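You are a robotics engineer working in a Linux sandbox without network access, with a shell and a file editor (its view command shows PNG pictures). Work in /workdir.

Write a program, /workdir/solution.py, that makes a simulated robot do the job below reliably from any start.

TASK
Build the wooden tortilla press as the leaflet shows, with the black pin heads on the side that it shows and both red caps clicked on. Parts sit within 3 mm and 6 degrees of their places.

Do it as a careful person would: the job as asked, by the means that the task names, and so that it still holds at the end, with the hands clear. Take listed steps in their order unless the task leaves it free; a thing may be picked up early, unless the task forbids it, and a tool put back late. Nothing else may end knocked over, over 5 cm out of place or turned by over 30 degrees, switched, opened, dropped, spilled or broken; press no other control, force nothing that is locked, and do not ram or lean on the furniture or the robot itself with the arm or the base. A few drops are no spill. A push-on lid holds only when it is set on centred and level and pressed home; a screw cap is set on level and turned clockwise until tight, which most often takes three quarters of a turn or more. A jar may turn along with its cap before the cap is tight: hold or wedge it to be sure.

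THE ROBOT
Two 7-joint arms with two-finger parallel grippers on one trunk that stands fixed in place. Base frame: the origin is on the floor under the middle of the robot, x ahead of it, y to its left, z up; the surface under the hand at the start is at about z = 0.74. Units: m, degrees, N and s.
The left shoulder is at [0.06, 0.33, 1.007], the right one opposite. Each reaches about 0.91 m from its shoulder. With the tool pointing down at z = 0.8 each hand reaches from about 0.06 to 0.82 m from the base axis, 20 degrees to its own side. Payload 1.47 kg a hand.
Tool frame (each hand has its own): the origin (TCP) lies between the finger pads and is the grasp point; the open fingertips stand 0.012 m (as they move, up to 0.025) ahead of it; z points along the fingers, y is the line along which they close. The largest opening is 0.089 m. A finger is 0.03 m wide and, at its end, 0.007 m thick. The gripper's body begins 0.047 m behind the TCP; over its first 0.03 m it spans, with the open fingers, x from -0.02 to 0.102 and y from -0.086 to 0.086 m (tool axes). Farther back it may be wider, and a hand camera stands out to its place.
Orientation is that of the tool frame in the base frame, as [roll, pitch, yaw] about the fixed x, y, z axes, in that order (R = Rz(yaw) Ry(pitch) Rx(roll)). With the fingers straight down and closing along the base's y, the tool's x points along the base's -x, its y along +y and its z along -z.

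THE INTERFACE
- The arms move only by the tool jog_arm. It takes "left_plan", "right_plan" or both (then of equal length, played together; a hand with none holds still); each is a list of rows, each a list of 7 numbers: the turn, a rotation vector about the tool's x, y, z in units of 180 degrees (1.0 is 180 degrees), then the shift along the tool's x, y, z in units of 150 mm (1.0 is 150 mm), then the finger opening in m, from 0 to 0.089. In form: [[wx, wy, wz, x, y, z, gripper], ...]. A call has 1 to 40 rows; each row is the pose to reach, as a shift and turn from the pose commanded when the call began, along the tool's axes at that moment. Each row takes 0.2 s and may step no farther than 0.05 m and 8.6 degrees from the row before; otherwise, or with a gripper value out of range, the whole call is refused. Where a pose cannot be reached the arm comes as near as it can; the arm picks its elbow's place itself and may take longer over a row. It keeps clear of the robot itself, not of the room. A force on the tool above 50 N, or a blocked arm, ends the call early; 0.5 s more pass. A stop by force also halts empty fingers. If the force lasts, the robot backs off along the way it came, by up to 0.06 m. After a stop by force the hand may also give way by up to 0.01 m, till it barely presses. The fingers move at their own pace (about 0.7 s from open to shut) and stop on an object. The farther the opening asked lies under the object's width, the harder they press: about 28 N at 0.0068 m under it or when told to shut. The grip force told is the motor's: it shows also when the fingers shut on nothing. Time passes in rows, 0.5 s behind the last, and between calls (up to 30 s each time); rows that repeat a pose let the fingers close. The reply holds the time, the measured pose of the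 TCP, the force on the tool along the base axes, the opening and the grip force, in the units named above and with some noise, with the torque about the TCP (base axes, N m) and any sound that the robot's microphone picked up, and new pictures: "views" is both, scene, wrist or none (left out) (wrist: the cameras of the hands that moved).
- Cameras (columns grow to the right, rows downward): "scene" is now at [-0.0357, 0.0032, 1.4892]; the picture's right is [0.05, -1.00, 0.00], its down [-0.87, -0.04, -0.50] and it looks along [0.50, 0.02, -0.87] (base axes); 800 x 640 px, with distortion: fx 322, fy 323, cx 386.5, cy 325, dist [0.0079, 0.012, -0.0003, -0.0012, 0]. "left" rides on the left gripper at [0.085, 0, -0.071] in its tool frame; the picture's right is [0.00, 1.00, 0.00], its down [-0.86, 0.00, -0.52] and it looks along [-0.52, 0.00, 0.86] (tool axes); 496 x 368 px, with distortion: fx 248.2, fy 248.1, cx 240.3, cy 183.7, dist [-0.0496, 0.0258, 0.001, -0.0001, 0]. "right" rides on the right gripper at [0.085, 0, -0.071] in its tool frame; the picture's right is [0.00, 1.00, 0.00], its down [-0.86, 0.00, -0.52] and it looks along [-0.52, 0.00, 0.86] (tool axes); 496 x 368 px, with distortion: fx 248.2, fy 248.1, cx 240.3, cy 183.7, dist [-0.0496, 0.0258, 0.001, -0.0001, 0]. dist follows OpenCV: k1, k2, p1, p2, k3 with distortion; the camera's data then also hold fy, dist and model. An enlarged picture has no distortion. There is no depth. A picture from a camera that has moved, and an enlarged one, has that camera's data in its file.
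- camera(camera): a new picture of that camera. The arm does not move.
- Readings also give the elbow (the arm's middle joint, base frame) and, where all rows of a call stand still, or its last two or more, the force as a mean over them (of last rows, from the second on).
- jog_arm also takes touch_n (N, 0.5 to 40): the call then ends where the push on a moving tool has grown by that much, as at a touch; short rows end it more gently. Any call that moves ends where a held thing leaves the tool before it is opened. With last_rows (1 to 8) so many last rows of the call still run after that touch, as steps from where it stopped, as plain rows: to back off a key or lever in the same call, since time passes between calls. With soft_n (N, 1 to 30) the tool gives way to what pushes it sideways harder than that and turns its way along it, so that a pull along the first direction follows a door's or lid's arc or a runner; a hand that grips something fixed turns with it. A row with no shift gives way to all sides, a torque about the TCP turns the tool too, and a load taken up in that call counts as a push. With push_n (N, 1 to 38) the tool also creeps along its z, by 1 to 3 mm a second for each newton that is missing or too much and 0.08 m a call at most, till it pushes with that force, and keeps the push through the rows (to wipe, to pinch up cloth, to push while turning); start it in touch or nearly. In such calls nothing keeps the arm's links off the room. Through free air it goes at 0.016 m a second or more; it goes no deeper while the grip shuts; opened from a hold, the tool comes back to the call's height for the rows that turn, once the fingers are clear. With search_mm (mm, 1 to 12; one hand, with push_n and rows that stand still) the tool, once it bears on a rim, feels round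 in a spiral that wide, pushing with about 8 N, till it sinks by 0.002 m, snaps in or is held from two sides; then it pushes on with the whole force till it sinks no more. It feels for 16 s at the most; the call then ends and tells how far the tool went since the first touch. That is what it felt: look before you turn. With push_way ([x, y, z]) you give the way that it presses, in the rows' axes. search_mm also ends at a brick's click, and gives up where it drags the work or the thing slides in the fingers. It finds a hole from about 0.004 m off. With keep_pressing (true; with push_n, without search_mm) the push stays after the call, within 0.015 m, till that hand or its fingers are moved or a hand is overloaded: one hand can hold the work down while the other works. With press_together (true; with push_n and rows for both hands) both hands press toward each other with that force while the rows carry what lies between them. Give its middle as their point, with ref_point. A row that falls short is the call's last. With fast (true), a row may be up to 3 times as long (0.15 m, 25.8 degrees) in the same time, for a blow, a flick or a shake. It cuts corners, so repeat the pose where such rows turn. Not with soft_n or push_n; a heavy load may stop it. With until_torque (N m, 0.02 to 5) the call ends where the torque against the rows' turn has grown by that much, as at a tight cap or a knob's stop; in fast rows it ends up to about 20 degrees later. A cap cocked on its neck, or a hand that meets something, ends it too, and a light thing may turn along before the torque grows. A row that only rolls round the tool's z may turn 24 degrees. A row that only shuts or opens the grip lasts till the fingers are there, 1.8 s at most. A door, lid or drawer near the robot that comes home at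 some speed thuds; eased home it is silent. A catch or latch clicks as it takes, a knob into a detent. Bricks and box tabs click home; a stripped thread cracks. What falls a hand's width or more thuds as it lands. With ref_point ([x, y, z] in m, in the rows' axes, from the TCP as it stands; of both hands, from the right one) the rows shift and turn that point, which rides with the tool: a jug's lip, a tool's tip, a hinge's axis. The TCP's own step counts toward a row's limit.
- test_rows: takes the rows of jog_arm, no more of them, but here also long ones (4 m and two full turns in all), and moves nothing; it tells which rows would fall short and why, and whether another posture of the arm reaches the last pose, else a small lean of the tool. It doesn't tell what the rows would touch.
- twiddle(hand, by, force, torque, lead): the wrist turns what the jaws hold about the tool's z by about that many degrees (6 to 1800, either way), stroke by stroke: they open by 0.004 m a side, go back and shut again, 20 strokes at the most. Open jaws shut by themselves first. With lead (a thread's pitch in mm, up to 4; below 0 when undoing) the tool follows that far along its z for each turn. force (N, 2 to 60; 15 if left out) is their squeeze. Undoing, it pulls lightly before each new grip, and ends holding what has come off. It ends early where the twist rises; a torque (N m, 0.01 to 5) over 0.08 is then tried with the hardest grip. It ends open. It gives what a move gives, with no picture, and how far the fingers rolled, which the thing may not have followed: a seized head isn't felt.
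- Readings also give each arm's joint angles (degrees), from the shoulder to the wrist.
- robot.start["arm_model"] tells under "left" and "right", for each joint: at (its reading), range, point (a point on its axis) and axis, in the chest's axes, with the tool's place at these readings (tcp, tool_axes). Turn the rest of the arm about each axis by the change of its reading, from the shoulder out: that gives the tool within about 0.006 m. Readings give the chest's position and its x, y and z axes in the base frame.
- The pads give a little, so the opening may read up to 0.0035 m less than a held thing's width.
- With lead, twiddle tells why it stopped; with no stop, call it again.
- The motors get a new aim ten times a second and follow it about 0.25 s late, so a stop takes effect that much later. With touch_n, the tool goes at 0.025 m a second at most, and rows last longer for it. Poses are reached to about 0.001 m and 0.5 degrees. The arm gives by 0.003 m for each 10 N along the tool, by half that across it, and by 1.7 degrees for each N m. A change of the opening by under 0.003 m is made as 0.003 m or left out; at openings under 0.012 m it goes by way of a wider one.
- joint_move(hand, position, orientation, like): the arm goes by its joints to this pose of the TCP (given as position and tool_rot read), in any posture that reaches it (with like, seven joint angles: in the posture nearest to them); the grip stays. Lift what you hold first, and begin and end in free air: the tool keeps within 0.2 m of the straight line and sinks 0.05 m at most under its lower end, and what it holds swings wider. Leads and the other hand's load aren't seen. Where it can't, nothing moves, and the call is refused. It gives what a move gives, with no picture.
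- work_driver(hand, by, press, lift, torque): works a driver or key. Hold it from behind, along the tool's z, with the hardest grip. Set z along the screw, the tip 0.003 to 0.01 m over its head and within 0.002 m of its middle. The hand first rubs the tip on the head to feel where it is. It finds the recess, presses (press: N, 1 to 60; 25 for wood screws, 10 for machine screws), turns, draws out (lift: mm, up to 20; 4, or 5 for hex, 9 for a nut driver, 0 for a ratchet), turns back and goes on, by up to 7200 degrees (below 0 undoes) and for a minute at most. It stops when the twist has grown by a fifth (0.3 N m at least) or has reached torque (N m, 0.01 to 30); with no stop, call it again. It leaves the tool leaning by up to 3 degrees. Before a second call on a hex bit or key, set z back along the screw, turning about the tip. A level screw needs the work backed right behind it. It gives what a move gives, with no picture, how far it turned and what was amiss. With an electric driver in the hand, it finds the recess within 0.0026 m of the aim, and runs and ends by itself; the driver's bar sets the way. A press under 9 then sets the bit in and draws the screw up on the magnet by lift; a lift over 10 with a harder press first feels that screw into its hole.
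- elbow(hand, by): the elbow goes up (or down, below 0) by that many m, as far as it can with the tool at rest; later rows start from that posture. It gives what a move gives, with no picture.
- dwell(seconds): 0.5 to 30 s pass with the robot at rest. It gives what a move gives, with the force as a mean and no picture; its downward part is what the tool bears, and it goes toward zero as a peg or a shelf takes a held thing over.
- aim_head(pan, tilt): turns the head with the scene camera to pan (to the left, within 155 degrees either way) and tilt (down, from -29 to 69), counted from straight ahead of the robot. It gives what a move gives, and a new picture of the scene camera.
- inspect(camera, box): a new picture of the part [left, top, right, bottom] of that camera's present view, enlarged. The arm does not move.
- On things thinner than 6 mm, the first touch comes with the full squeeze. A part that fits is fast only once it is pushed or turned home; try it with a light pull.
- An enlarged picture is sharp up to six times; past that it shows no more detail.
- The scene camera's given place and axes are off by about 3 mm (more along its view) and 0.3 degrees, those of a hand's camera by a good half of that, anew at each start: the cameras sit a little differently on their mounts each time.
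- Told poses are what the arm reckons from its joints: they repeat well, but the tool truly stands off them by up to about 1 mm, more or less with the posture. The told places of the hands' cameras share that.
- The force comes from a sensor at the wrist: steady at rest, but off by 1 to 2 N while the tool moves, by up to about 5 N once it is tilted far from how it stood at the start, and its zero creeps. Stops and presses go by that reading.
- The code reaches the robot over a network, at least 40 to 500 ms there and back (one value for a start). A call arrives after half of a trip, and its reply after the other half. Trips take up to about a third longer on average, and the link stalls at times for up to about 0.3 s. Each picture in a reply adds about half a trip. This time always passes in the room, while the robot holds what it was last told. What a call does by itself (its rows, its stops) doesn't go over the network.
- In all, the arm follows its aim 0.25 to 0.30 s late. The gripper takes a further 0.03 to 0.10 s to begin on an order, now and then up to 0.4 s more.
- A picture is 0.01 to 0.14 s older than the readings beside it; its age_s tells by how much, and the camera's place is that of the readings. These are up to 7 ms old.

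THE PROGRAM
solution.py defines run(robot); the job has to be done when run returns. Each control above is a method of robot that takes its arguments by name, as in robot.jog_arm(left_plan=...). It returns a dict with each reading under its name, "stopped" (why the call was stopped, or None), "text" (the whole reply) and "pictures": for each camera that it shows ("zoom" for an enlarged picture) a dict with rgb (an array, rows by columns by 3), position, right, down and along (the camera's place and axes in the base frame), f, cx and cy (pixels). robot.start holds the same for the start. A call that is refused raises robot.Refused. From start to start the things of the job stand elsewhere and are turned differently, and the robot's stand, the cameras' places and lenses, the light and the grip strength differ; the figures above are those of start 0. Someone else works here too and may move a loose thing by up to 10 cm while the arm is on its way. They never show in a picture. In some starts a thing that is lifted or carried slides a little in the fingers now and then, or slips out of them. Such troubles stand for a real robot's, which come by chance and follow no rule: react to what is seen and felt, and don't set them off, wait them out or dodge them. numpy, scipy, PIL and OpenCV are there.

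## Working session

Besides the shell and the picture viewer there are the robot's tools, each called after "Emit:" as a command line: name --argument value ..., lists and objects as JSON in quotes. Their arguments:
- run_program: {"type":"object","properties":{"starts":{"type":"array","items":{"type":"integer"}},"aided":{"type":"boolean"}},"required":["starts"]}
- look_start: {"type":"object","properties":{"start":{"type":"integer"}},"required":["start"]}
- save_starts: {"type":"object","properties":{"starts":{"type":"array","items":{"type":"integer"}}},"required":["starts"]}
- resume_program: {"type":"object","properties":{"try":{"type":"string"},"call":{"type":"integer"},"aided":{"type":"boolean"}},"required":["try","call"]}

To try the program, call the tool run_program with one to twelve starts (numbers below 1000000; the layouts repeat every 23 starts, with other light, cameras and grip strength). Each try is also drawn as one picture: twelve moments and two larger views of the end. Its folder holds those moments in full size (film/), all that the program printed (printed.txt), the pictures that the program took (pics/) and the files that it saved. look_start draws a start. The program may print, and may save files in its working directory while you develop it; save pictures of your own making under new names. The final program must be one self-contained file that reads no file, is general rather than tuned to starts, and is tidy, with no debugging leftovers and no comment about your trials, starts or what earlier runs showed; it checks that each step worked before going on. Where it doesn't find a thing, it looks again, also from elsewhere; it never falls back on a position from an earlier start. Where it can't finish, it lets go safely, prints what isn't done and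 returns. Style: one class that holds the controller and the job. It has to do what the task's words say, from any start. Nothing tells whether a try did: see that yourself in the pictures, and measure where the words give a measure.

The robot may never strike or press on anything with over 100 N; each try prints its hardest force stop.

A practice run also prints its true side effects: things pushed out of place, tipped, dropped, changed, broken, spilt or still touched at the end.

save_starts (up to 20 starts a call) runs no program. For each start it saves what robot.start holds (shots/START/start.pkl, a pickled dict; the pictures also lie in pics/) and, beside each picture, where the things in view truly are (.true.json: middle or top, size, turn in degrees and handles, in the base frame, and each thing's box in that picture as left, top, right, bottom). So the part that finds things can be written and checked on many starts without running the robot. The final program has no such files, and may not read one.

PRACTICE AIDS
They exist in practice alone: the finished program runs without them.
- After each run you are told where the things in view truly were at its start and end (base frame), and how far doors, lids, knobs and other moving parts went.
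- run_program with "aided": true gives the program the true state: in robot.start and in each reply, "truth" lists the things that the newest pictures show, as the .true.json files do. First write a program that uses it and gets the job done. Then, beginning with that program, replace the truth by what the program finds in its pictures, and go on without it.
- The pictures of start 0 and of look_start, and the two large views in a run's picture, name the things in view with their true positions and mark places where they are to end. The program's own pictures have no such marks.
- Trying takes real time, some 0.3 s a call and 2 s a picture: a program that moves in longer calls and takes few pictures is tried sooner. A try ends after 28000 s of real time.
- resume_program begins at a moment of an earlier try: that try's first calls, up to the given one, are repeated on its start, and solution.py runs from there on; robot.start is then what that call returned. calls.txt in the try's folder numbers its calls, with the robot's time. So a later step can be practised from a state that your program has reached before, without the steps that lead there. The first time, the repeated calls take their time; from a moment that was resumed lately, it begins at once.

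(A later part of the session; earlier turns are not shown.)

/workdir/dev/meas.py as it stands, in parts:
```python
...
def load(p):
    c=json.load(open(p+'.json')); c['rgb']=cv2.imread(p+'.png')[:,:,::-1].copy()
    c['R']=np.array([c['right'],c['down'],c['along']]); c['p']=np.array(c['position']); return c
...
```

```bash
cd /workdir; cat dev/vision.py
```

```text
    def shoot(self, camera, points=None, margin=0.02):
        """A view of the points with a margin round them, or of all that the camera sees."""
        lens = self.lenses[camera]
        size = np.array(lens["rgb"].shape[1::-1])
        low, high = 0 * size, size
        if points is not None:
            whole = Record(pose=self.camera_pose(lens), f=lens["f"],
                           centre=[lens["cx"], lens["cy"]])
            if camera in HANDS:
                whole.pose = self.tool(camera) @ self.mounts[camera]
            pixels, depths = project(whole, points)
            reach = margin * lens["f"] / np.maximum(depths, 0.06)[:, None]
            low = np.clip((pixels - reach).min(0), 0, 0.8 * size)
            high = np.clip((pixels + reach).max(0), low + 0.2 * size, size)
        reply = self.robot.inspect(camera=camera, box=[int(edge) for edge in (*low, *high)])
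        return self.make_view(camera, reply["pictures"]["zoom"])

    def make_view(self, camera, picture):
        pose = self.camera_pose(picture) @ self.camera_errors[camera]
        view = Record(camera=camera, pose=pose, f=picture["f"], rgb=picture["rgb"],
                      centre=np.array([picture["cx"], picture["cy"]]),
                      light=np.log(picture["rgb"].astype(np.float32) + 16),
                      arms=[self.body(hand) for hand in HANDS])
        levels = cv2.GaussianBlur(view.rgb.astype(np.float32), (0, 0), 1.0)
        if camera not in self.table_tints:
            x, y, _ = np.moveaxis(on_plane(view, pixel_grid(view), TABLE), -1, 0)
            tint = tints(unburn(levels[(x > 0.25) & (x < 0.85) & (np.abs(y) < 0.6)]))
            dim, middling = np.percentile(tint[:, 2], [25, 35])
            tint = tint[(tint[:, 2] > min(dim, 5.3)) & (tint[:, 2] < max(middling, 5.55))]
            greenest = tint[:, 0] < np.percentile(tint[:, 0], 15) + 0.09
            self.table_tints[camera] = np.median(tint[greenest], 0)
        view.says = np.tensordot(EVIDENCE, colour_shares(levels, self.table_tints[camera]), 1)
        return view

    def calibrate(self, view):
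        """Learns how a hand's camera sits on its mount from where it shows the open fingers."""
        hand = view.camera
        tool = view.pose @ inverse(self.mounts[hand] @ self.camera_errors[hand])
        fingers = Record(kind="open fingers", shape=SHAPES["open fingers"], pose=tool.copy())
        view.arms = []
        fit_edges([view], [freedom([fingers], tool, 2, 0.01)], [], self.random)
        if fingers.support > 0.35:
            self.camera_errors[hand] = (inverse(tool @ self.mounts[hand]) @ tool
                                        @ inverse(fingers.pose) @ view.pose)
        return fingers.support > 0.35

    def find_table(self, view):
        green = cv2.morphologyEx(np.uint8(view.says[GREEN] > 0.5), cv2.MORPH_OPEN, np.ones((7, 7)))
        _, labels, stats, _ = cv2.connectedComponentsWithStats(green)
        sizes = stats[:, cv2.CC_STAT_AREA] * (np.arange(len(stats)) > 0)
        points = on_plane(view, pixel_grid(view)[(sizes > 0.25 * sizes.max())[labels]], TABLE)
        middle, size, angle = cv2.minAreaRect(points[:, :2].astype(np.float32))
        pose = shift(*middle, TABLE) @ turn(Z, angle)
        self.table = Record(pose=pose, half=np.array(size) / 2,
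                            sides=np.array([points[:, 1].min(), points[:, 1].max()]))

    def inside_table(self, points):
        """How far points lie within the table's edges."""
        local = carry(inverse(self.table.pose), points)
        return (self.table.half - np.abs(local[..., :2])).min(-1)

    # ------------------------------------------------------------ finding things

    def weigh(self, view):
        """What each pixel says for or against a new thing of each colour."""
        view.evidence = np.where(view.open, view.says, np.minimum(view.says, 0))
        view.evidence[:, ~view.on_table] *= 0.15

    def settle(self, kind, lie, spots, bare=False):
        """Poses of a thing that lies a certain way at spots (x, y, turn), on what is there."""
        shape = SHAPES[kind]
        poses = frame(spots * [1, 1, 0], np.stack([-np.sin(spots[:, 2]), np.cos(spots[:, 2]),
                                                   0 * spots[:, 2]], -1), Z)
        under = carry(lie, shape.skin[shape.normal @ lie[2, :3] < -0.8])
        under = under[::len(under) // 40 + 1]
        cells = np.clip(np.rint((carry(poses, under)[..., :2] + 1.2) / 0.004).astype(int), 0, 599)
        ground = np.full(cells.shape[:2], TABLE)
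        if not bare:
            ground = self.heights[cells[..., 1], cells[..., 0]]
        middle = carry(lie, shape.middle[None])[0]
        slopes = SLOPES if kind in GRIPS and not bare else SLOPES[:1]
        rises = (ground[:, None] - under[:, 2] - slopes @ (under - middle)[:, :2].T).max(2)
        best = (rises + 2 * MM * slopes.any(1)).argmin(1)
        poses[:, 2, 3] = rises[np.arange(len(best)), best]
        tilts = np.tile(np.eye(4), (len(best), 1, 1))
        tilts[:, :3, :3] = Rotation.from_rotvec(slopes[best] @ np.array([-Y, X])).as_matrix()
        return poses @ shift(*middle) @ tilts @ shift(*-middle) @ lie

    def guesses(self, views, kind, lie):
        """The likeliest few poses for a thing of this kind that lies this way."""
        shape = SHAPES[kind]
        colour, size = shape.colours[0], shape.halves.max()
        count = 5 if kind == "leaflet" else 3
        anchor = carry(lie, shape.poses[0, None, :3, 3])[0]
        low = carry(lie, shape.skin)[:, 2].min()
        seeds = []
        for view in views:
            pixels = np.argwhere(view.evidence[colour] * view.on_table > 0.4)[:, ::-1]
            if len(pixels):
                heights = TABLE + anchor[2] - low + self.random.choice([0, 0, 0.025], 500)
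                seeds.append(on_plane(view, self.random.choice(pixels, 500), heights))
        if not seeds:
            return []
        spots = np.vstack(seeds)
        spin = 0 if kind == "cap" and abs(lie[2, 2]) > 0.9 else 1.5
        spots[:, 2] = self.random.uniform(0, 4.2 * spin, len(spots))
        for scale in (0.3, 0.2, 0.12, 0.07, 0.04, 0):
            poses = self.settle(kind, lie, spots)
            scores = colour_match(views, shape, poses, 150 if scale < 0.1 else 60)[0]
            scores[self.inside_table(spots) < -0.005] = -np.inf
            best = []
            while len(best) < 2 * count and scores.max() > -np.inf:
                best.append(scores.argmax())
                apart = spots - spots[best[-1]]
                scores[(length(apart[:, :2]) < 0.5 * size) & (np.cos(apart[:, 2]) > 0.85)] = -np.inf
            steps = self.random.standard_normal((len(best), 70, 3)) * [size, size, spin] * scale
            steps[:, 0] = 0
            spots = (spots[best][:, None] + steps).reshape(-1, 3)
        return [Record(kind=kind, shape=shape, pose=poses[k]) for k in best[:count]]

    def lying_freedom(self, thing, mm, degrees, tilt=0.4):
        """A thing on the table can slide and turn; one that leans can tilt a good deal, too."""
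        middle = carry(thing.pose, thing.shape.middle[None])[0]
        up = thing.pose[2, :3]
        if np.abs(up).max() < 0.998 and not (thing.kind in ("pin", "cap") and abs(up[2]) < 0.05):
            tilt = min(mm, 2.5)
        risen = carry(thing.pose, thing.shape.edge)[:, 2].min() - TABLE
        return freedom([thing], shift(*middle), (mm, mm, min(2 * tilt, 3)), (tilt, tilt, degrees),
                       risen * (risen < 3 * MM and thing.kind not in ("pin", "leaflet")))

    def rate(self, views, things):
        for thing in things:
            score, seen = colour_match(views, thing.shape, thing.pose[None], 999)
            thing.score, thing.seen = score[0], seen[0]
        return sorted((t for t in things if t.score > 0.15 * t.seen), key=lambda t: -t.score)

    def adopt(self, views, thing):
        """Takes a thing into the picture of the table."""
        self.things.append(thing)
        for view in views:
            paint(view, [thing], 2.5 * MM)
            self.weigh(view)
        if thing.kind != "leaflet":
            for points in corners(*solids([thing])):
                top = points[:, 2].max() - (5 * MM if thing.kind == "rest" else 0)
                cells = cv2.convexHull(np.rint((points[:, :2] + 1.2) / 0.004).astype(np.int32))
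                foot = cv2.fillConvexPoly(np.zeros(self.heights.shape, np.float32), cells, top)
                self.heights = np.maximum(self.heights, cv2.erode(foot, np.ones((3, 3))))

    def find(self, views, kinds, known):
        """Finds things of these kinds, the clearest first, and returns the kinds that are left.
        What is known from before is preferred where the pictures still bear it out."""
        kinds = list(kinds)
        while kinds:
            found = self.rate(views, [guess for kind in sorted(set(kinds)) for lie in LIES[kind]
                                      for guess in self.guesses(views, kind, lie)])[:9]
            found += [turned(best, Z, angle) for best in found[:1] for angle in (90, 180, 270)]
            familiar = [turned(thing, Z, 0) for thing in known if thing.kind in kinds]
            found = self.rate(views, found + familiar)
            found = [t for t in found if t.score > 0.45 * found[0].score]
            for thing in found:
                size = thing.shape.halves.max()
                for mm in (25, 6) if thing.kind == "leaflet" else (3 + 30 * size,):
                    fit_edges(views, [self.lying_freedom(thing, mm, min(12, 1 + 0.25 / size))],
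                              self.things, self.random)
            found = [t for t in self.rate(views, found)
                     if t.support > (0.45 if t.kind == "leaflet" else 0.3)]
            if not found:
                break
            thing = max(found, key=lambda t: t.score * t.support ** 1.5 * (5 + t.pose[2, 2])
                        * (1.2 if any(t is f for f in familiar) else 1))
            self.adopt(views, thing)
            kinds.remove(thing.kind)
        return kinds

    def review_seats(self, views):
        """Measures the press and checks which seats of the latest steps are really filled."""
        due = next((k for k, step in enumerate(self.steps) if not all(s.part for s in step)), None)
        latest = self.steps[-1:] if due is None else self.steps[max(due - 1, 0):due + 1]
        hoped = [seat for seat in latest[-1] if not seat.part and seat.kind not in ("lid", "lever")]
        if self.seated():
            self.measure_press(views, 5, 2)
        if self.tried:
            for seat in hoped:
                seat.part = Record(kind=seat.kind, shape=SHAPES[seat.kind])
            self.measure_press(views, 1, 0.5)
        for seat in [seat for step in latest for seat in step if seat.part]:
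            part = seat.part
            self.rate(views, [part])
            self.note("review", seat.kind, part.shown, round(part.support, 2), round(part.score / (part.seen + 1), 2))
            if any(seat is s for s in hoped):
                there = part.shown > 30 and part.support > 0.4 and part.score > 0.4 * part.seen
            else:
                there = part.shown < 30 or part.support > 0.25
            if not there:
                seat.part, seat.clicked, seat.seen = None, False, seat.pose

    def explain(self, views, known=()):
        """Works out afresh what is where, and returns the kinds that are not to be seen. The first
        view is the wide one, which serves only for the leaflet."""
        self.things, self.heights = [], np.full((600, 600), TABLE)
        for view in views:
            pixels = pixel_grid(view)
            view.ways = np.float32(rays(view, pixels))
            view.depth = np.full(pixels.shape[:2], np.inf)
            view.on_table = self.inside_table(on_plane(view, pixels, TABLE)) > 0.004
            view.open = np.ones(view.says.shape, bool)
            paint(view, view.arms, 0)
            self.weigh(view)
        missing = self.find(views, ["leaflet"], known)
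        views = views[1:]
        missing += self.find(views, ["board"], known)
        if "board" not in missing:
            board = self.things[-1]
            if self.board and board.pose[:3, 0] @ self.board.pose[:3, 0] < 0:
                board.pose = board.pose @ turn(Z, 180)
            self.board = board
            self.review_seats(views)
            for seat in self.seated():
                self.adopt(views, seat.part)
        held = [part for part in self.load.values() if part]
        placed = [thing.kind for thing in self.seated() + held]
        for kinds in map(list, LOOSE_THINGS):
            for kind in placed:
                if kind in kinds:
                    kinds.remove(kind)
            in_rest = [Record(kind="pin", shape=SHAPES["pin"], pose=rest.pose @ place)
                       for rest in self.loose("rest") for place in GROOVES]
            missing += self.find(views, kinds, [*known, *in_rest])
        self.things += held
        return missing

    def align(self, scenes, close_views):
        """Learns the scene camera's error from the hands' views of the same things."""
        before = scenes[0].pose
        rest = self.loose("leaflet")
        things = self.others(*rest)
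        together = freedom(things + scenes, self.board.pose, (7, 7, 0.1), (0.01, 0.01, 0.4))
        fit_edges(close_views, [together], rest, self.random)
        fit_edges(scenes[1:] + close_views, [self.lying_freedom(t, 2, 2, 0.2) for t in things]
                  + [freedom(scenes, scenes[0].pose, 3, 0.3)]
                  + [freedom([v], v.pose, 0.5, 0.15) for v in close_views], rest, self.random)
        self.camera_errors["scene"] = self.camera_errors["scene"] @ inverse(before) @ scenes[0].pose

    def overlook(self, x, y):
        """A list with a hand's view down on this place; empty where neither hand gets one."""
        target, sights = np.array([x, y, TABLE]), [(a, 0, -1) for a in (0, 0.2, 0.4, 0.7, -0.3)]
        for hand in HANDS if y > self.board.pose[1, 3] else HANDS[::-1]:
            if not self.load[hand] and self.viewpoint(hand, target, sights, (0.36, 0.3)):
                if hand not in self.calibrated:
                    pads = carry(self.tool(hand), np.array([(15, -53, 11), (-15, 53, -20)]) * MM)
                    if self.calibrate(self.shoot(hand, pads, 0.008)):
                        self.calibrated.add(hand)
                view = self.shoot(hand)
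                self.need(self.park(hand), "the arm found no way back")
                return [view]
        return []

    def survey(self):
        """Finds everything, with the scene camera and from above with the hands' cameras."""
        known = self.others(*[seat.part for seat in self.seats], *self.load.values())
        for tilt in (53, 45, 62):
            self.take_in(self.robot.aim_head(pan=0, tilt=tilt))
            self.lenses["scene"] = self.state["pictures"]["scene"]
            scenes = [self.shoot("scene")]
            self.find_table(scenes[0])
            x, y = self.table.pose[:2, 3]
            for side in (0.58, -0.58):
                half = [(x + a, y + b, TABLE) for a in (-0.33, 0.33) for b in (0, side)]
                scenes.append(self.shoot("scene", np.array(half), 0.03))
            if not {"board", "leaflet"} & set(self.explain(scenes, known)):
                break
        else:
            raise RuntimeError("the board or the leaflet is not to be seen")
        middle = self.board.pose[:2, 3] + bool(known) * self.random.uniform(-0.06, 0.06, 2)
        views = self.overlook(*middle + [0, 0.25]) + self.overlook(*middle - [0, 0.25])
        if "scene" not in self.calibrated:
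            self.align(scenes, views)
            self.calibrated.add("scene")
        views, self.surprises = views + self.surprises, []
        places = [(x + a, y + b) for b in (0.12, -0.12, 0.42, -0.42) for a in (-0.17, 0.17)]
        crowd = np.median([thing.pose[1, 3] for thing in self.things])
        places.sort(key=lambda place: abs(place[1] - crowd))
        while (missing := self.explain(scenes + views, known)) and places:
            views += self.overlook(*places.pop(0)) + self.overlook(*places.pop(0))
        self.need(not {"board", "leaflet"} & set(missing), "the board or the leaflet is lost")
        if not self.seated():
            # The leaflet has the pin heads on the side where the pins are laid out.
            pins = [t.pose[:3, 3] for t in self.loose("pin", "rest")]
            if pins and carry(inverse(self.board.pose), np.array(pins))[:, 1].mean() > 0:
                self.board.pose = self.board.pose @ turn(Z, 180)

    # ------------------------------------------------------------ measuring at close range

    def seated(self):
        return [seat for seat in self.seats if seat.part]

    def others(self, *things):
        return [t for t in self.things if not any(t is u for u in things)]

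    def loose(self, *kinds):
        return [t for t in self.others(*[seat.part for seat in self.seats]) if t.kind in kinds]

    def move_press(self, pose):
        self.board.pose = pose
        for seat in self.seated():
            seat.part.pose = pose @ seat.pose

    def measure_press(self, views, mm, degrees, doubtful=None):
        """Fits the board with the parts in it. These have a little play, the doubtful one more.
        Returns the share of the press's edge points that was found, and their number."""
        parts, plays = [self.board], []
        for seat in self.seated():
            seat.part.pose = self.board.pose @ seat.pose
            play = (2, 2) if seat is doubtful else PLAY[seat.kind]
            plays.append(freedom([seat.part], seat.part.pose, *play))
            parts.append(seat.part)
        whole = freedom(parts, self.board.pose, (mm, mm, 0.7), (0.12, 0.12, degrees),
                        self.board.pose[2, 3] - TABLE)
        fit_edges(views, [whole, *plays], self.others(*parts), self.random)
        for seat in self.seated():
            seat.seen = inverse(self.board.pose) @ seat.part.pose
        self.move_press(self.board.pose)
        shown = sum(part.shown for part in parts)
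        return sum(part.support * part.shown for part in parts) / max(shown, 1), shown

    def grip_freedom(self, hand, mm, degrees):
        """A held part can slide and turn between the pads, but stays flat against them."""
        pads = self.tool(hand) @ shift(0, 0, 15 * MM)
        return freedom([self.load[hand]], pads, (mm, 0.6, mm), (0.25, degrees, 0.25))

    def measure_load(self, hand):
        """Finds how the part sits in the fingers; it may have slid down or turned there."""
        part, tool = self.load[hand], self.tool(hand)
        sinking = unit(tool[:3, 1] * tool[2, 1] - Z)
        near = [(0, 0.6, 0.6, 0), (0, 3, 4, 0.08), (0, 7, 10, 0.14)]
        far = [(slide * MM, 5, 12, 0.16) for slide in (9, 18, 27, 36)]
        fits = []
        for guesses in (near, far):
            start = tool @ part.in_hand
            box = corners(start @ part.shape.poses, part.shape.halves).reshape(-1, 3)
            view = self.shoot(hand, np.vstack([box, box + guesses[-1][0] * sinking]), 0.012)
            for slide, mm, degrees, handicap in guesses:
                part.pose = shift(*slide * sinking) @ start
                fit_edges([view], [self.grip_freedom(hand, mm, degrees)], [], self.random)
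                usual = fits[0].shown if fits else part.shown
                merit = (part.support - 0.3) * min(part.shown / max(usual, 20), 1.2) - handicap
                fits.append(Record(merit=merit, pose=part.pose, shown=part.shown))
            best = max(fits, key=lambda fit: fit.merit)
            if best.merit > 0.25:
                break
        if best.merit > 0:
            part.in_hand = inverse(tool) @ best.pose
        part.pose = tool @ part.in_hand
        self.note("load", part.kind, [round(f.merit, 2) for f in fits], between(inverse(part.grip), part.in_hand))

    def look_at_seat(self, hand, seat, mm, degrees, doubtful=None):
        """Measures the press round a seat with the camera of the hand that works there; False if
        the picture shows that it isn't where it was."""
        pose = self.board.pose @ seat.pose
        whole = seat.kind in ("lid", "lever")
        near = carry(pose, np.array([(0, 0, 24 * MM if "post" in seat.kind else 0)]))
        view = self.shoot(hand, None if whole else near, 0.055)
        before = self.board.pose
        support, shown = self.measure_press([view], mm, degrees, doubtful)
        self.note("press", round(support, 2), between(before, self.board.pose), [(t.kind[:3], t.shown, round(t.support, 2)) for t in [self.board] + [s.part for s in self.seated()] if t.shown])
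        if support * min(shown / 20, 1) < 0.3:
            self.move_press(before)
        return support > 0.3 or shown < 30

    def look_at_part(self, hand, part, mm):
        """Measures a loose part from close by; False if it turns out to lie another way."""
        view = self.shoot(hand, corners(*solids([part])).reshape(-1, 3), 0.012 + 3 * mm * MM)
        degrees = 0.01 if part.kind == "cap" and abs(part.pose[2, 2]) > 0.7 else mm
        ways = [turned(part, Z, 0)]
        if part.kind == "cap":
            ways.append(turned(part, Z if degrees == mm else X, 180))
            degrees *= 3
        if part.kind == "lever":
            ways.append(turned(part, part.pose[:3, 0], -90 if on_its_side(part) else 90))
            ways[-1].pose[2, 3] += -3 * MM if on_its_side(part) else 3 * MM
        for way in ways:
            play = self.lying_freedom(way, mm, degrees)
            fit_edges([view], [play], self.others(part), self.random)
        best = ways[-1] if ways[-1].support > ways[0].support + 0.05 else ways[0]
        self.note("part", part.kind, [round(w.support, 2) for w in ways], best.shown, between(part.pose, best.pose))
        if best.shown < 10 or best.support < 0.4:
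            self.surprises, self.things = [view], self.others(part)
            raise RuntimeError(f"the {part.kind} is not where it was")
        part.pose = best.pose
        return best is ways[0]
```

```bash
cd /workdir; cat dev/mont.py; P=runs/022_start120/pics; python dev/mont.py /tmp/m1.png 3 $P/203_zoom.png $P/205_zoom.png $P/212_zoom.png $P/213_zoom.png $P/217_zoom.png $P/227_zoom.png $P/228_zoom.png $P/230_zoom.png $P/233_zoom.png
```

```text
import sys
from PIL import Image, ImageDraw
out,cols=sys.argv[1],int(sys.argv[2]); fs=sys.argv[3:]
sc=1.0
if fs[0].startswith('x'): sc=float(fs[0][1:]); fs=fs[1:]
ims=[Image.open(f).convert('RGB') for f in fs]
w,h=ims[0].size; w=int(w*sc);h=int(h*sc)
W=Image.new('RGB',(w*cols,h*((len(ims)+cols-1)//cols)))
for i,im in enumerate(ims):
    im=im.resize((w,h),Image.LANCZOS); ImageDraw.Draw(im).text((3,3),fs[i].split('/')[-1],fill=(255,255,0)); W.paste(im,((i%cols)*w,(i//cols)*h))
W.save(out)
```

View /tmp/m1.png

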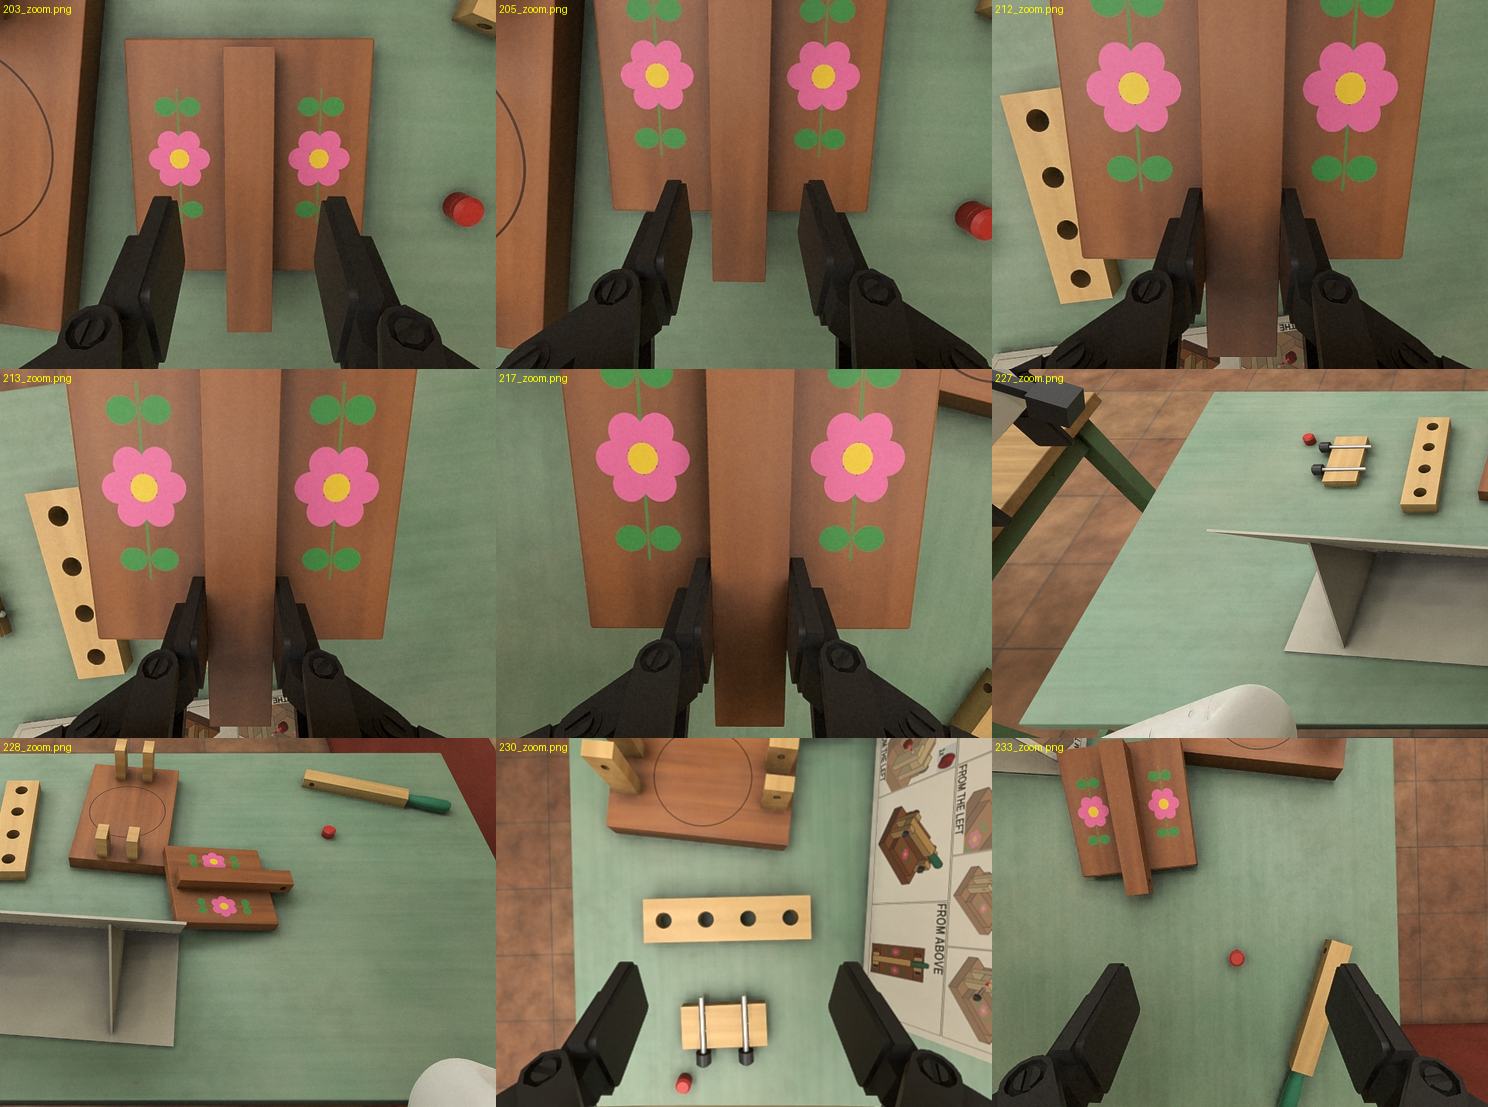

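```bash
cd /workdir; P=runs/022_start120/pics; python dev/mont.py /tmp/m1.png 2 $P/010_scene.png $P/225_scene.png $P/248_scene.png $P/494_scene.png; cd dev; cat mk; ./mk; cat debug.py
```

```text
#!/bin/bash
cd /workdir/dev; cat geo.py grips.py sight.py motion.py vision.py plan.py job.py debug.py > ../solution.py; python3 -m py_compile ../solution.py && echo built
built


import pickle as _pk, time as _tm, os as _os
np.set_printoptions(precision=3, suppress=True, linewidth=200)
_LOG = []
def _fmt(a):
    if isinstance(a, np.ndarray) and a.shape == (6,) and abs(a[:3]).max() < .05 and abs(a[3:]).max() < .5:
        return '[%s | %s]' % (' '.join('%.1f' % v for v in a[:3] * 1e3), ' '.join('%.1f' % v for v in np.degrees(a[3:])))
    if isinstance(a, list): return '[' + ' '.join(map(_fmt, a)) + ']'
    if isinstance(a, tuple): return ':'.join(map(_fmt, a))
    return str(a)[:70]
def _draw(v, things):
    im = v.rgb.copy()
    for t in things:
        l = edge_lines(v, t, solids([u for u in things if u is not t and not (u.kind == 'rest' and t.kind == 'pin')] + v.arms), 9999)
        for p in l.pixels: cv2.circle(im, tuple(np.int32(p * 16)), 8, (0, 255, 255), -1, cv2.LINE_AA, 4)
    return im
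class _Tap:
    def __init__(s, robot): s.r, s.start, s.Refused, s.log, s.n = robot, robot.start, robot.Refused, [], 0
    def __getattr__(s, name):
        def call(**k):
            s.n += 1
            try: r = getattr(s.r, name)(**k)
            except s.Refused as e:
                s.log.append((name, k, str(e))); s.b.note('REFUSED', name, str(e)[:70], str(e)[70:140]); raise
            s.log.append((name, k, dict(r, pictures={n: dict(p, rgb=cv2.imencode('.png', p['rgb'])[1]) for n, p in r['pictures'].items()})))
            if 'text' in r:
                x = [l for l in r['text'].split('\n') if 'heard' in l or 'reach' in l]
                if x or (r.get('stopped') and 'touch_n' not in k): s.b.note('TEXT', name, r.get('stopped'), *x)
            return r
        return call
def _note(self, *a):
    if a[0] == 'setback' and not isinstance(a[1], RuntimeError):
        import traceback; traceback.print_exc()
    with open('log.txt', 'a') as f: f.write('%d ' % self.robot.n + ' '.join(map(_fmt, a)) + '\n')
    v = getattr(self, '_view', None)
    if a[0] in ('load', 'press', 'part') and v is not None:
        cv2.imwrite('v%03d_%s.jpg' % (self.robot.n, a[0]), _draw(v, self.things)[:, :, ::-1])
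PressBuilder.note = _note
_shoot, _survey = PressBuilder.shoot, PressBuilder.survey
_SNAPS = []
def _snap(self, tag):
    ts = self.things + [p for p in self.load.values() if p] + [s.part for s in self.seats if s.part] + ([self.board] if self.board else [])
    for t in ts: t.shape = None
    d = {k: v for k, v in self.__dict__.items() if k not in ('robot', 'troubles', '_view_set', 'heights', 'arms', 'lenses', '_view', 'state')}
    d['state'] = {k: v for k, v in self.state.items() if k != 'pictures'}
    _SNAPS.append((self.robot.n, tag, _pk.dumps(d)))
    for t in ts: t.shape = SHAPES[t.kind]
_plan = PressBuilder.plan
def _pl(self, *a):
    _snap(self, 'plan'); t = _tm.process_time()
    try: return _plan(self, *a)
    finally: self._pt = _tm.process_time() - t
PressBuilder.plan = _pl
def _sh(self, *a, **k):
    _snap(self, 'shoot')
    self._view = _shoot(self, *a, **k); return self._view
def _sv(self):
    t = _tm.process_time(); _survey(self); vs = self._view_set; del self._view_set
    self.note('survey', len(vs), '%.0fs' % (_tm.process_time() - t), [_fmt(between(np.eye(4), e)) for e in self.camera_errors.values()])
    self.note('things', [(t.kind[:3], '%.3f,%.3f,%.3f' % tuple(t.pose[:3, 3]), 'z%.1f' % t.pose[2, 2], '%.2f' % t.support) for t in self.things])
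    ims = [cv2.resize(_draw(v, self.things), (600, 460), interpolation=cv2.INTER_AREA) for v in vs]
    ims += [ims[0] * 0] * (len(ims) % 2)
    cv2.imwrite('v%03d_survey.jpg' % self.robot.n, np.vstack([np.hstack(ims[i:i + 2]) for i in range(0, len(ims), 2)])[:, :, ::-1])
    return vs
_explain = PressBuilder.explain
def _ex(self, views, *a):
    self._view_set = views
    return _explain(self, views, *a)
PressBuilder.shoot, PressBuilder.survey, PressBuilder.explain = _sh, _sv, _ex
def run(robot):
    tap = _Tap(robot); tap.b = b = PressBuilder(tap)
    try: b.run()
    finally:
        _pk.dump((robot.start, tap.log), open('tape.pkl', 'wb')); _pk.dump(_SNAPS, open('snaps.pkl', 'wb'))
```

View /tmp/m1.png

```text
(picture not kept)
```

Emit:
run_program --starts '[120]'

```text
start 120: the program ran to its end; ended at 782 s after 419 calls; force stops 0; side effects: none; picture: runs/023_start120/film.png
truly, at the start (base frame, m): press board middle [0.698, 0.026, 0.754], turned 82.0 degrees; short hinge post middle [0.593, 0.309, 0.776], turned 92.0 degrees; short hinge post middle [0.594, 0.476, 0.776], turned 6.0 degrees; tall lever post middle [0.709, 0.154, 0.789], turned 62.0 degrees; tall lever post middle [0.839, 0.207, 0.789], turned 179.0 degrees; painted press lid middle [0.677, -0.169, 0.762], turned 92.0 degrees; press lever middle [0.764, -0.431, 0.752], turned 161.0 degrees; steel pin middle [0.709, 0.376, 0.756], turned 1.0 degrees; steel pin middle [0.649, 0.375, 0.756], turned 1.0 degrees; red end cap middle [0.738, 0.455, 0.749], turned -118.0 degrees; red end cap middle [0.527, 0.057, 0.749], turned 101.0 degrees; leaflet middle [0.39, 0.156, 0.873], turned 91.0 degrees; pin rest middle [0.678, 0.371, 0.748], turned 91.0 degrees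; parts block middle [0.67, 0.22, 0.753], turned 90.0 degrees
truly, at the end (base frame, m): press board middle [0.702, 0.028, 0.754], turned 82.0 degrees; short hinge post middle [0.606, 0.066, 0.78], turned -98.0 degrees; short hinge post middle [0.599, 0.017, 0.78], turned -99.0 degrees; tall lever post middle [0.798, -0.011, 0.793], turned 83.0 degrees; tall lever post middle [0.805, 0.038, 0.793], turned 82.0 degrees; painted press lid middle [0.684, 0.03, 0.79], turned 82.0 degrees; press lever middle [0.689, 0.029, 0.824], turned 82.0 degrees; steel pin middle [0.801, 0.017, 0.823], turned 172.0 degrees; steel pin middle [0.603, 0.046, 0.799], turned -9.0 degrees; red end cap middle [0.795, -0.03, 0.823], turned -8.0 degrees; red end cap middle [0.596, 0.0, 0.799], turned 171.0 degrees
The press is built.
```

```bash
cd /workdir; P=runs/022_start120/pics; for n in 203 205 212 213 217 230 233 239 241; do python - <<E
import json,numpy as np
d=json.load(open('$P/${n}_zoom.json'))
d=d.get('camera',d) if isinstance(d.get('camera'),dict) else d
p,r,dn,a=[np.array(d[k]) for k in ('position','right','down','along')]
# tool axes from the camera's
y=r; x=-0.86*dn-0.52*a; z=-0.52*dn+0.86*a
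print($n, 'tcp',(p-0.085*x+0.071*z).round(3),'x',x.round(2),'z',z.round(2), d.get('camera'))
E
done; cat $P/217_zoom.json; echo; sed -n 176,192p runs/022_start120/calls.txt; grep -n "lid\|press" runs/023_start120/log.txt | sed -n 1,60p | cut -c1-220
```

```text
203 tcp [ 0.686 -0.169  0.901] x [0.94 0.04 0.34] z [ 0.34  0.01 -0.94] None
205 tcp [ 0.685 -0.167  0.836] x [0.95 0.04 0.33] z [ 0.33  0.01 -0.95] None
212 tcp [0.688 0.027 0.944] x [ 0.94 -0.12  0.34] z [ 0.34 -0.04 -0.94] None
213 tcp [0.688 0.027 0.944] x [ 0.94 -0.12  0.34] z [ 0.34 -0.05 -0.94] None
217 tcp [ 0.528 -0.182  0.901] x [-0.09  0.94  0.34] z [-0.03  0.33 -0.95] None
230 tcp [0.656 0.261 0.994] x [-0.02 -0.86  0.52] z [-0.01 -0.52 -0.86] None
233 tcp [ 0.656 -0.311  0.995] x [0.02 0.86 0.52] z [ 0.01  0.52 -0.86] None
239 tcp [ 0.517 -0.127  0.9  ] x [-0.14  0.98  0.18] z [-0.03  0.18 -0.99] None
241 tcp [ 0.521 -0.122  0.836] x [-0.09  0.98  0.19] z [-0.02  0.18 -0.99] None
{"position": [0.522, -0.1257, 0.9967], "right": [0.9956, 0.0942, 0.0028], "down": [0.0917, -0.9751, 0.2016], "along": [0.0218, -0.2004, -0.9795], "f": 271.8, "cx": 253.8, "cy": 162.8, "age_s": 0.021}
176 362.7 s jog_arm
177 364.8 s joint_move
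178 366.0 s joint_move
179 366.1 s inspect
180 366.5 s inspect
181 369.2 s jog_arm
182 372.4 s joint_move
183 374.7 s joint_move
184 374.8 s inspect
185 379.8 s jog_arm
186 381.4 s jog_arm
187 382.7 s jog_arm
188 385.1 s jog_arm
189 386.6 s jog_arm
190 388.4 s joint_move
191 389.5 s aim_head
192 389.7 s inspect
2:19 things [lea:0.483,0.159,0.739:z1.0:0.73 boa:0.698,0.026,0.740:z1.0:0.92 lid:0.695,-0.168,0.740:z1.0:0.81 blo:0.670,0.220,0.740:z1.0:0.82 lev:0.768,-0.418,0.741:z1.0:0.79 res:0.678,0.371,0.740:z1.0:0.81 pin:0.707,0.4
13:48 press 0.96 [-0.0 -0.7 0.1 | 0.0 0.0 0.1] [boa:46:0.96]
15:52 press 0.93 [-0.2 -0.1 0.2 | 0.0 -0.0 -0.0] [boa:22:0.93]
17:58 press 0.89 [0.1 0.8 -0.3 | -0.0 0.0 0.1] [boa:46:0.82 sho:89:0.92]
24:72 press 0.89 [-0.1 0.1 0.2 | 0.0 0.0 -0.0] [boa:47:0.93 sho:13:0.73]
26:76 press 0.94 [0.1 0.1 0.0 | -0.0 0.0 0.0] [boa:24:0.94]
28:82 press 0.9 [-0.2 0.7 -0.0 | -0.0 0.0 -0.1] [boa:18:0.91 sho:106:0.94 sho:36:0.8]
40:113 press 0.95 [0.6 -0.4 -0.1 | 0.0 0.0 -0.2] [boa:86:0.95]
42:117 press 0.95 [-0.1 -0.2 -0.0 | -0.0 0.0 -0.0] [boa:78:0.95]
44:123 press 0.94 [-0.0 0.0 0.0 | -0.0 0.0 0.0] [boa:61:0.95 tal:66:0.92]
56:154 press 0.89 [-0.1 -0.1 0.2 | 0.0 0.0 -0.1] [boa:30:0.96 tal:42:0.85]
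58:158 press 0.87 [0.1 0.2 -0.1 | 0.0 0.0 0.0] [boa:55:0.95 tal:55:0.8]
60:164 press 0.9 [-0.1 0.0 -0.1 | 0.0 0.0 -0.0] [boa:29:0.96 tal:65:0.91 tal:32:0.81]
62:166 move lid right 2.8 True [ 0.339  0.012 -0.941  0.685 -0.169  0.792] [ 0.34  -0.047 -0.939  0.688  0.028  0.82 ]
63:170 part lid [0.9] 162 [-0.4 -1.0 -0.2 | -0.1 -0.0 0.2]
64:172 part lid [0.91] 159 [-0.1 -0.0 -0.3 | 0.0 -0.0 -0.0]
65:174 taken lid 0.03 None
66:178 load lid [0.6 0.52 0.46] [-0.2 -0.5 -0.5 | 0.1 0.1 -0.1]
67:179 press 0.88 [-0.4 -0.4 -0.1 | -0.0 -0.0 0.1] [boa:20:0.94 tal:41:0.87 tal:41:0.85]
68:182 load lid [0.59 0.51 0.45] [0.1 -0.6 -0.7 | 0.2 0.0 -0.1]
69:183 press 0.84 [0.0 -0.4 0.0 | -0.0 -0.0 -0.1] [boa:20:0.93 sho:4:0.95 sho:4:0.62 tal:64:0.86 tal:64:0.8]
70:185 fed lid 0 -1.0 [ 0.8  0.  -4.5] None
71:186 press 0.68 [-0.8 -0.0 -0.1 | -0.0 -0.0 -0.0] [boa:7:0.93 tal:33:0.63 tal:32:0.68]
72:191 press 0.8 [0.5 -0.4 -0.2 | -0.0 -0.0 -0.1] [boa:33:0.85 sho:88:0.8 sho:58:0.85 tal:111:0.71 tal:111:0.7 lid:165:0.88]
73:191 seated lid 0.88 165 [0.0 0.9 -1.5 | -0.2 -0.3 0.2]
79:204 press 0.83 [0.4 0.8 0.3 | 0.0 0.0 0.1] [boa:35:0.87 sho:30:0.83 lid:38:0.8]
81:208 press 0.82 [0.1 -0.1 0.1 | -0.0 0.0 -0.2] [boa:13:0.89 sho:27:0.84 lid:29:0.76]
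83:215 press 0.8 [0.0 -0.1 -0.1 | 0.0 -0.0 0.0] [boa:30:0.88 sho:18:0.88 lid:37:0.79 pin:83:0.75]
90:228 press 0.64 [-0.6 0.2 -0.2 | 0.0 -0.0 0.0] [boa:21:0.66 sho:43:0.64 lid:36:0.88 pin:92:0.55]
91:233 press 0.87 [0.6 -0.4 -0.0 | 0.0 -0.0 0.0] [boa:20:0.88 sho:60:0.98 lid:61:0.88 pin:64:0.74]
94:238 press 0.75 [-0.6 0.3 0.3 | -0.1 -0.0 0.1] [boa:20:0.68 sho:42:0.76 sho:52:0.7 lid:34:0.84]
108:257 press 0.8 [-0.4 0.1 0.1 | 0.0 -0.0 -0.2] [boa:22:0.8 sho:48:0.89 sho:78:0.82 lid:50:0.8 cap:133:0.77]
110:261 press 0.82 [0.7 0.1 -0.3 | -0.0 -0.0 -0.1] [boa:21:0.79 sho:5:0.92 sho:93:0.84 lid:48:0.9 cap:104:0.78]
136:302 press 0.84 [-3.5 -2.8 -0.1 | -0.0 0.0 -0.0] [boa:21:0.91 sho:6:0.49 sho:15:0.61 tal:29:0.87 tal:25:0.9 lid:62:0.92 cap:5:0.3]
138:306 press 0.89 [-0.0 -0.2 -0.2 | 0.0 -0.0 -0.0] [boa:19:0.94 sho:3:0.98 sho:15:0.76 tal:33:0.91 tal:31:0.83 lid:59:0.92]
141:311 press 0.88 [-0.1 0.1 0.0 | 0.0 0.0 0.0] [boa:19:0.93 sho:3:0.99 sho:15:0.73 tal:33:0.9 tal:30:0.85 lid:60:0.91]
143:317 press 0.79 [0.0 -0.1 -0.1 | 0.0 0.0 -0.1] [boa:21:0.89 sho:65:0.78 sho:55:0.73 tal:73:0.87 tal:77:0.87 lid:78:0.79 pin:14:0.8 cap:59:0.39 lev:154:0.88]
150:331 press 0.79 [0.2 1.0 0.8 | 0.0 0.0 -0.1] [tal:35:0.62 tal:31:0.93 lid:10:0.9 lev:3:0.99]
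152:335 press 0.92 [0.1 0.6 -0.1 | 0.0 0.0 -0.1] [tal:79:0.92 tal:46:0.92 lev:6:0.83]
154:342 press 0.83 [-0.4 -0.3 0.1 | 0.0 0.0 0.0] [boa:9:0.7 tal:84:0.76 tal:43:0.96 lid:7:0.93 lev:10:0.89 pin:118:0.82]
166:374 press 0.8 [0.9 -1.1 -0.9 | -0.0 -0.0 0.1] [boa:6:0.62 tal:24:0.94 tal:109:0.77 lid:41:0.79 lev:35:0.97 pin:19:0.54]
167:380 press 0.84 [-0.4 0.9 0.5 | -0.0 0.0 0.2] [boa:21:0.91 tal:92:0.76 tal:3:0.86 lid:37:0.87 lev:28:0.94 pin:83:0.86]
170:385 press 0.82 [0.4 -0.9 -0.5 | -0.0 -0.0 -0.1] [boa:16:0.78 tal:22:0.94 tal:106:0.77 lid:37:0.82 lev:34:0.96 pin:12:0.74]
181:400 press 0.84 [-0.3 0.3 0.1 | -0.0 -0.0 0.1] [boa:8:0.94 tal:24:0.95 tal:93:0.76 lid:33:0.87 lev:36:0.96 cap:111:0.84]
186:419 things [lea:0.483,0.159,0.739:z1.0:0.74 boa:0.702,0.028,0.740:z1.0:0.68 sho:0.606,0.067,0.744:z1.0:0.75 sho:0.599,0.018,0.744:z1.0:0.79 tal:0.804,0.039,0.744:z1.0:0.73 tal:0.797,-0.011,0.744:z1.0:0.67 lid:0.702,0
```

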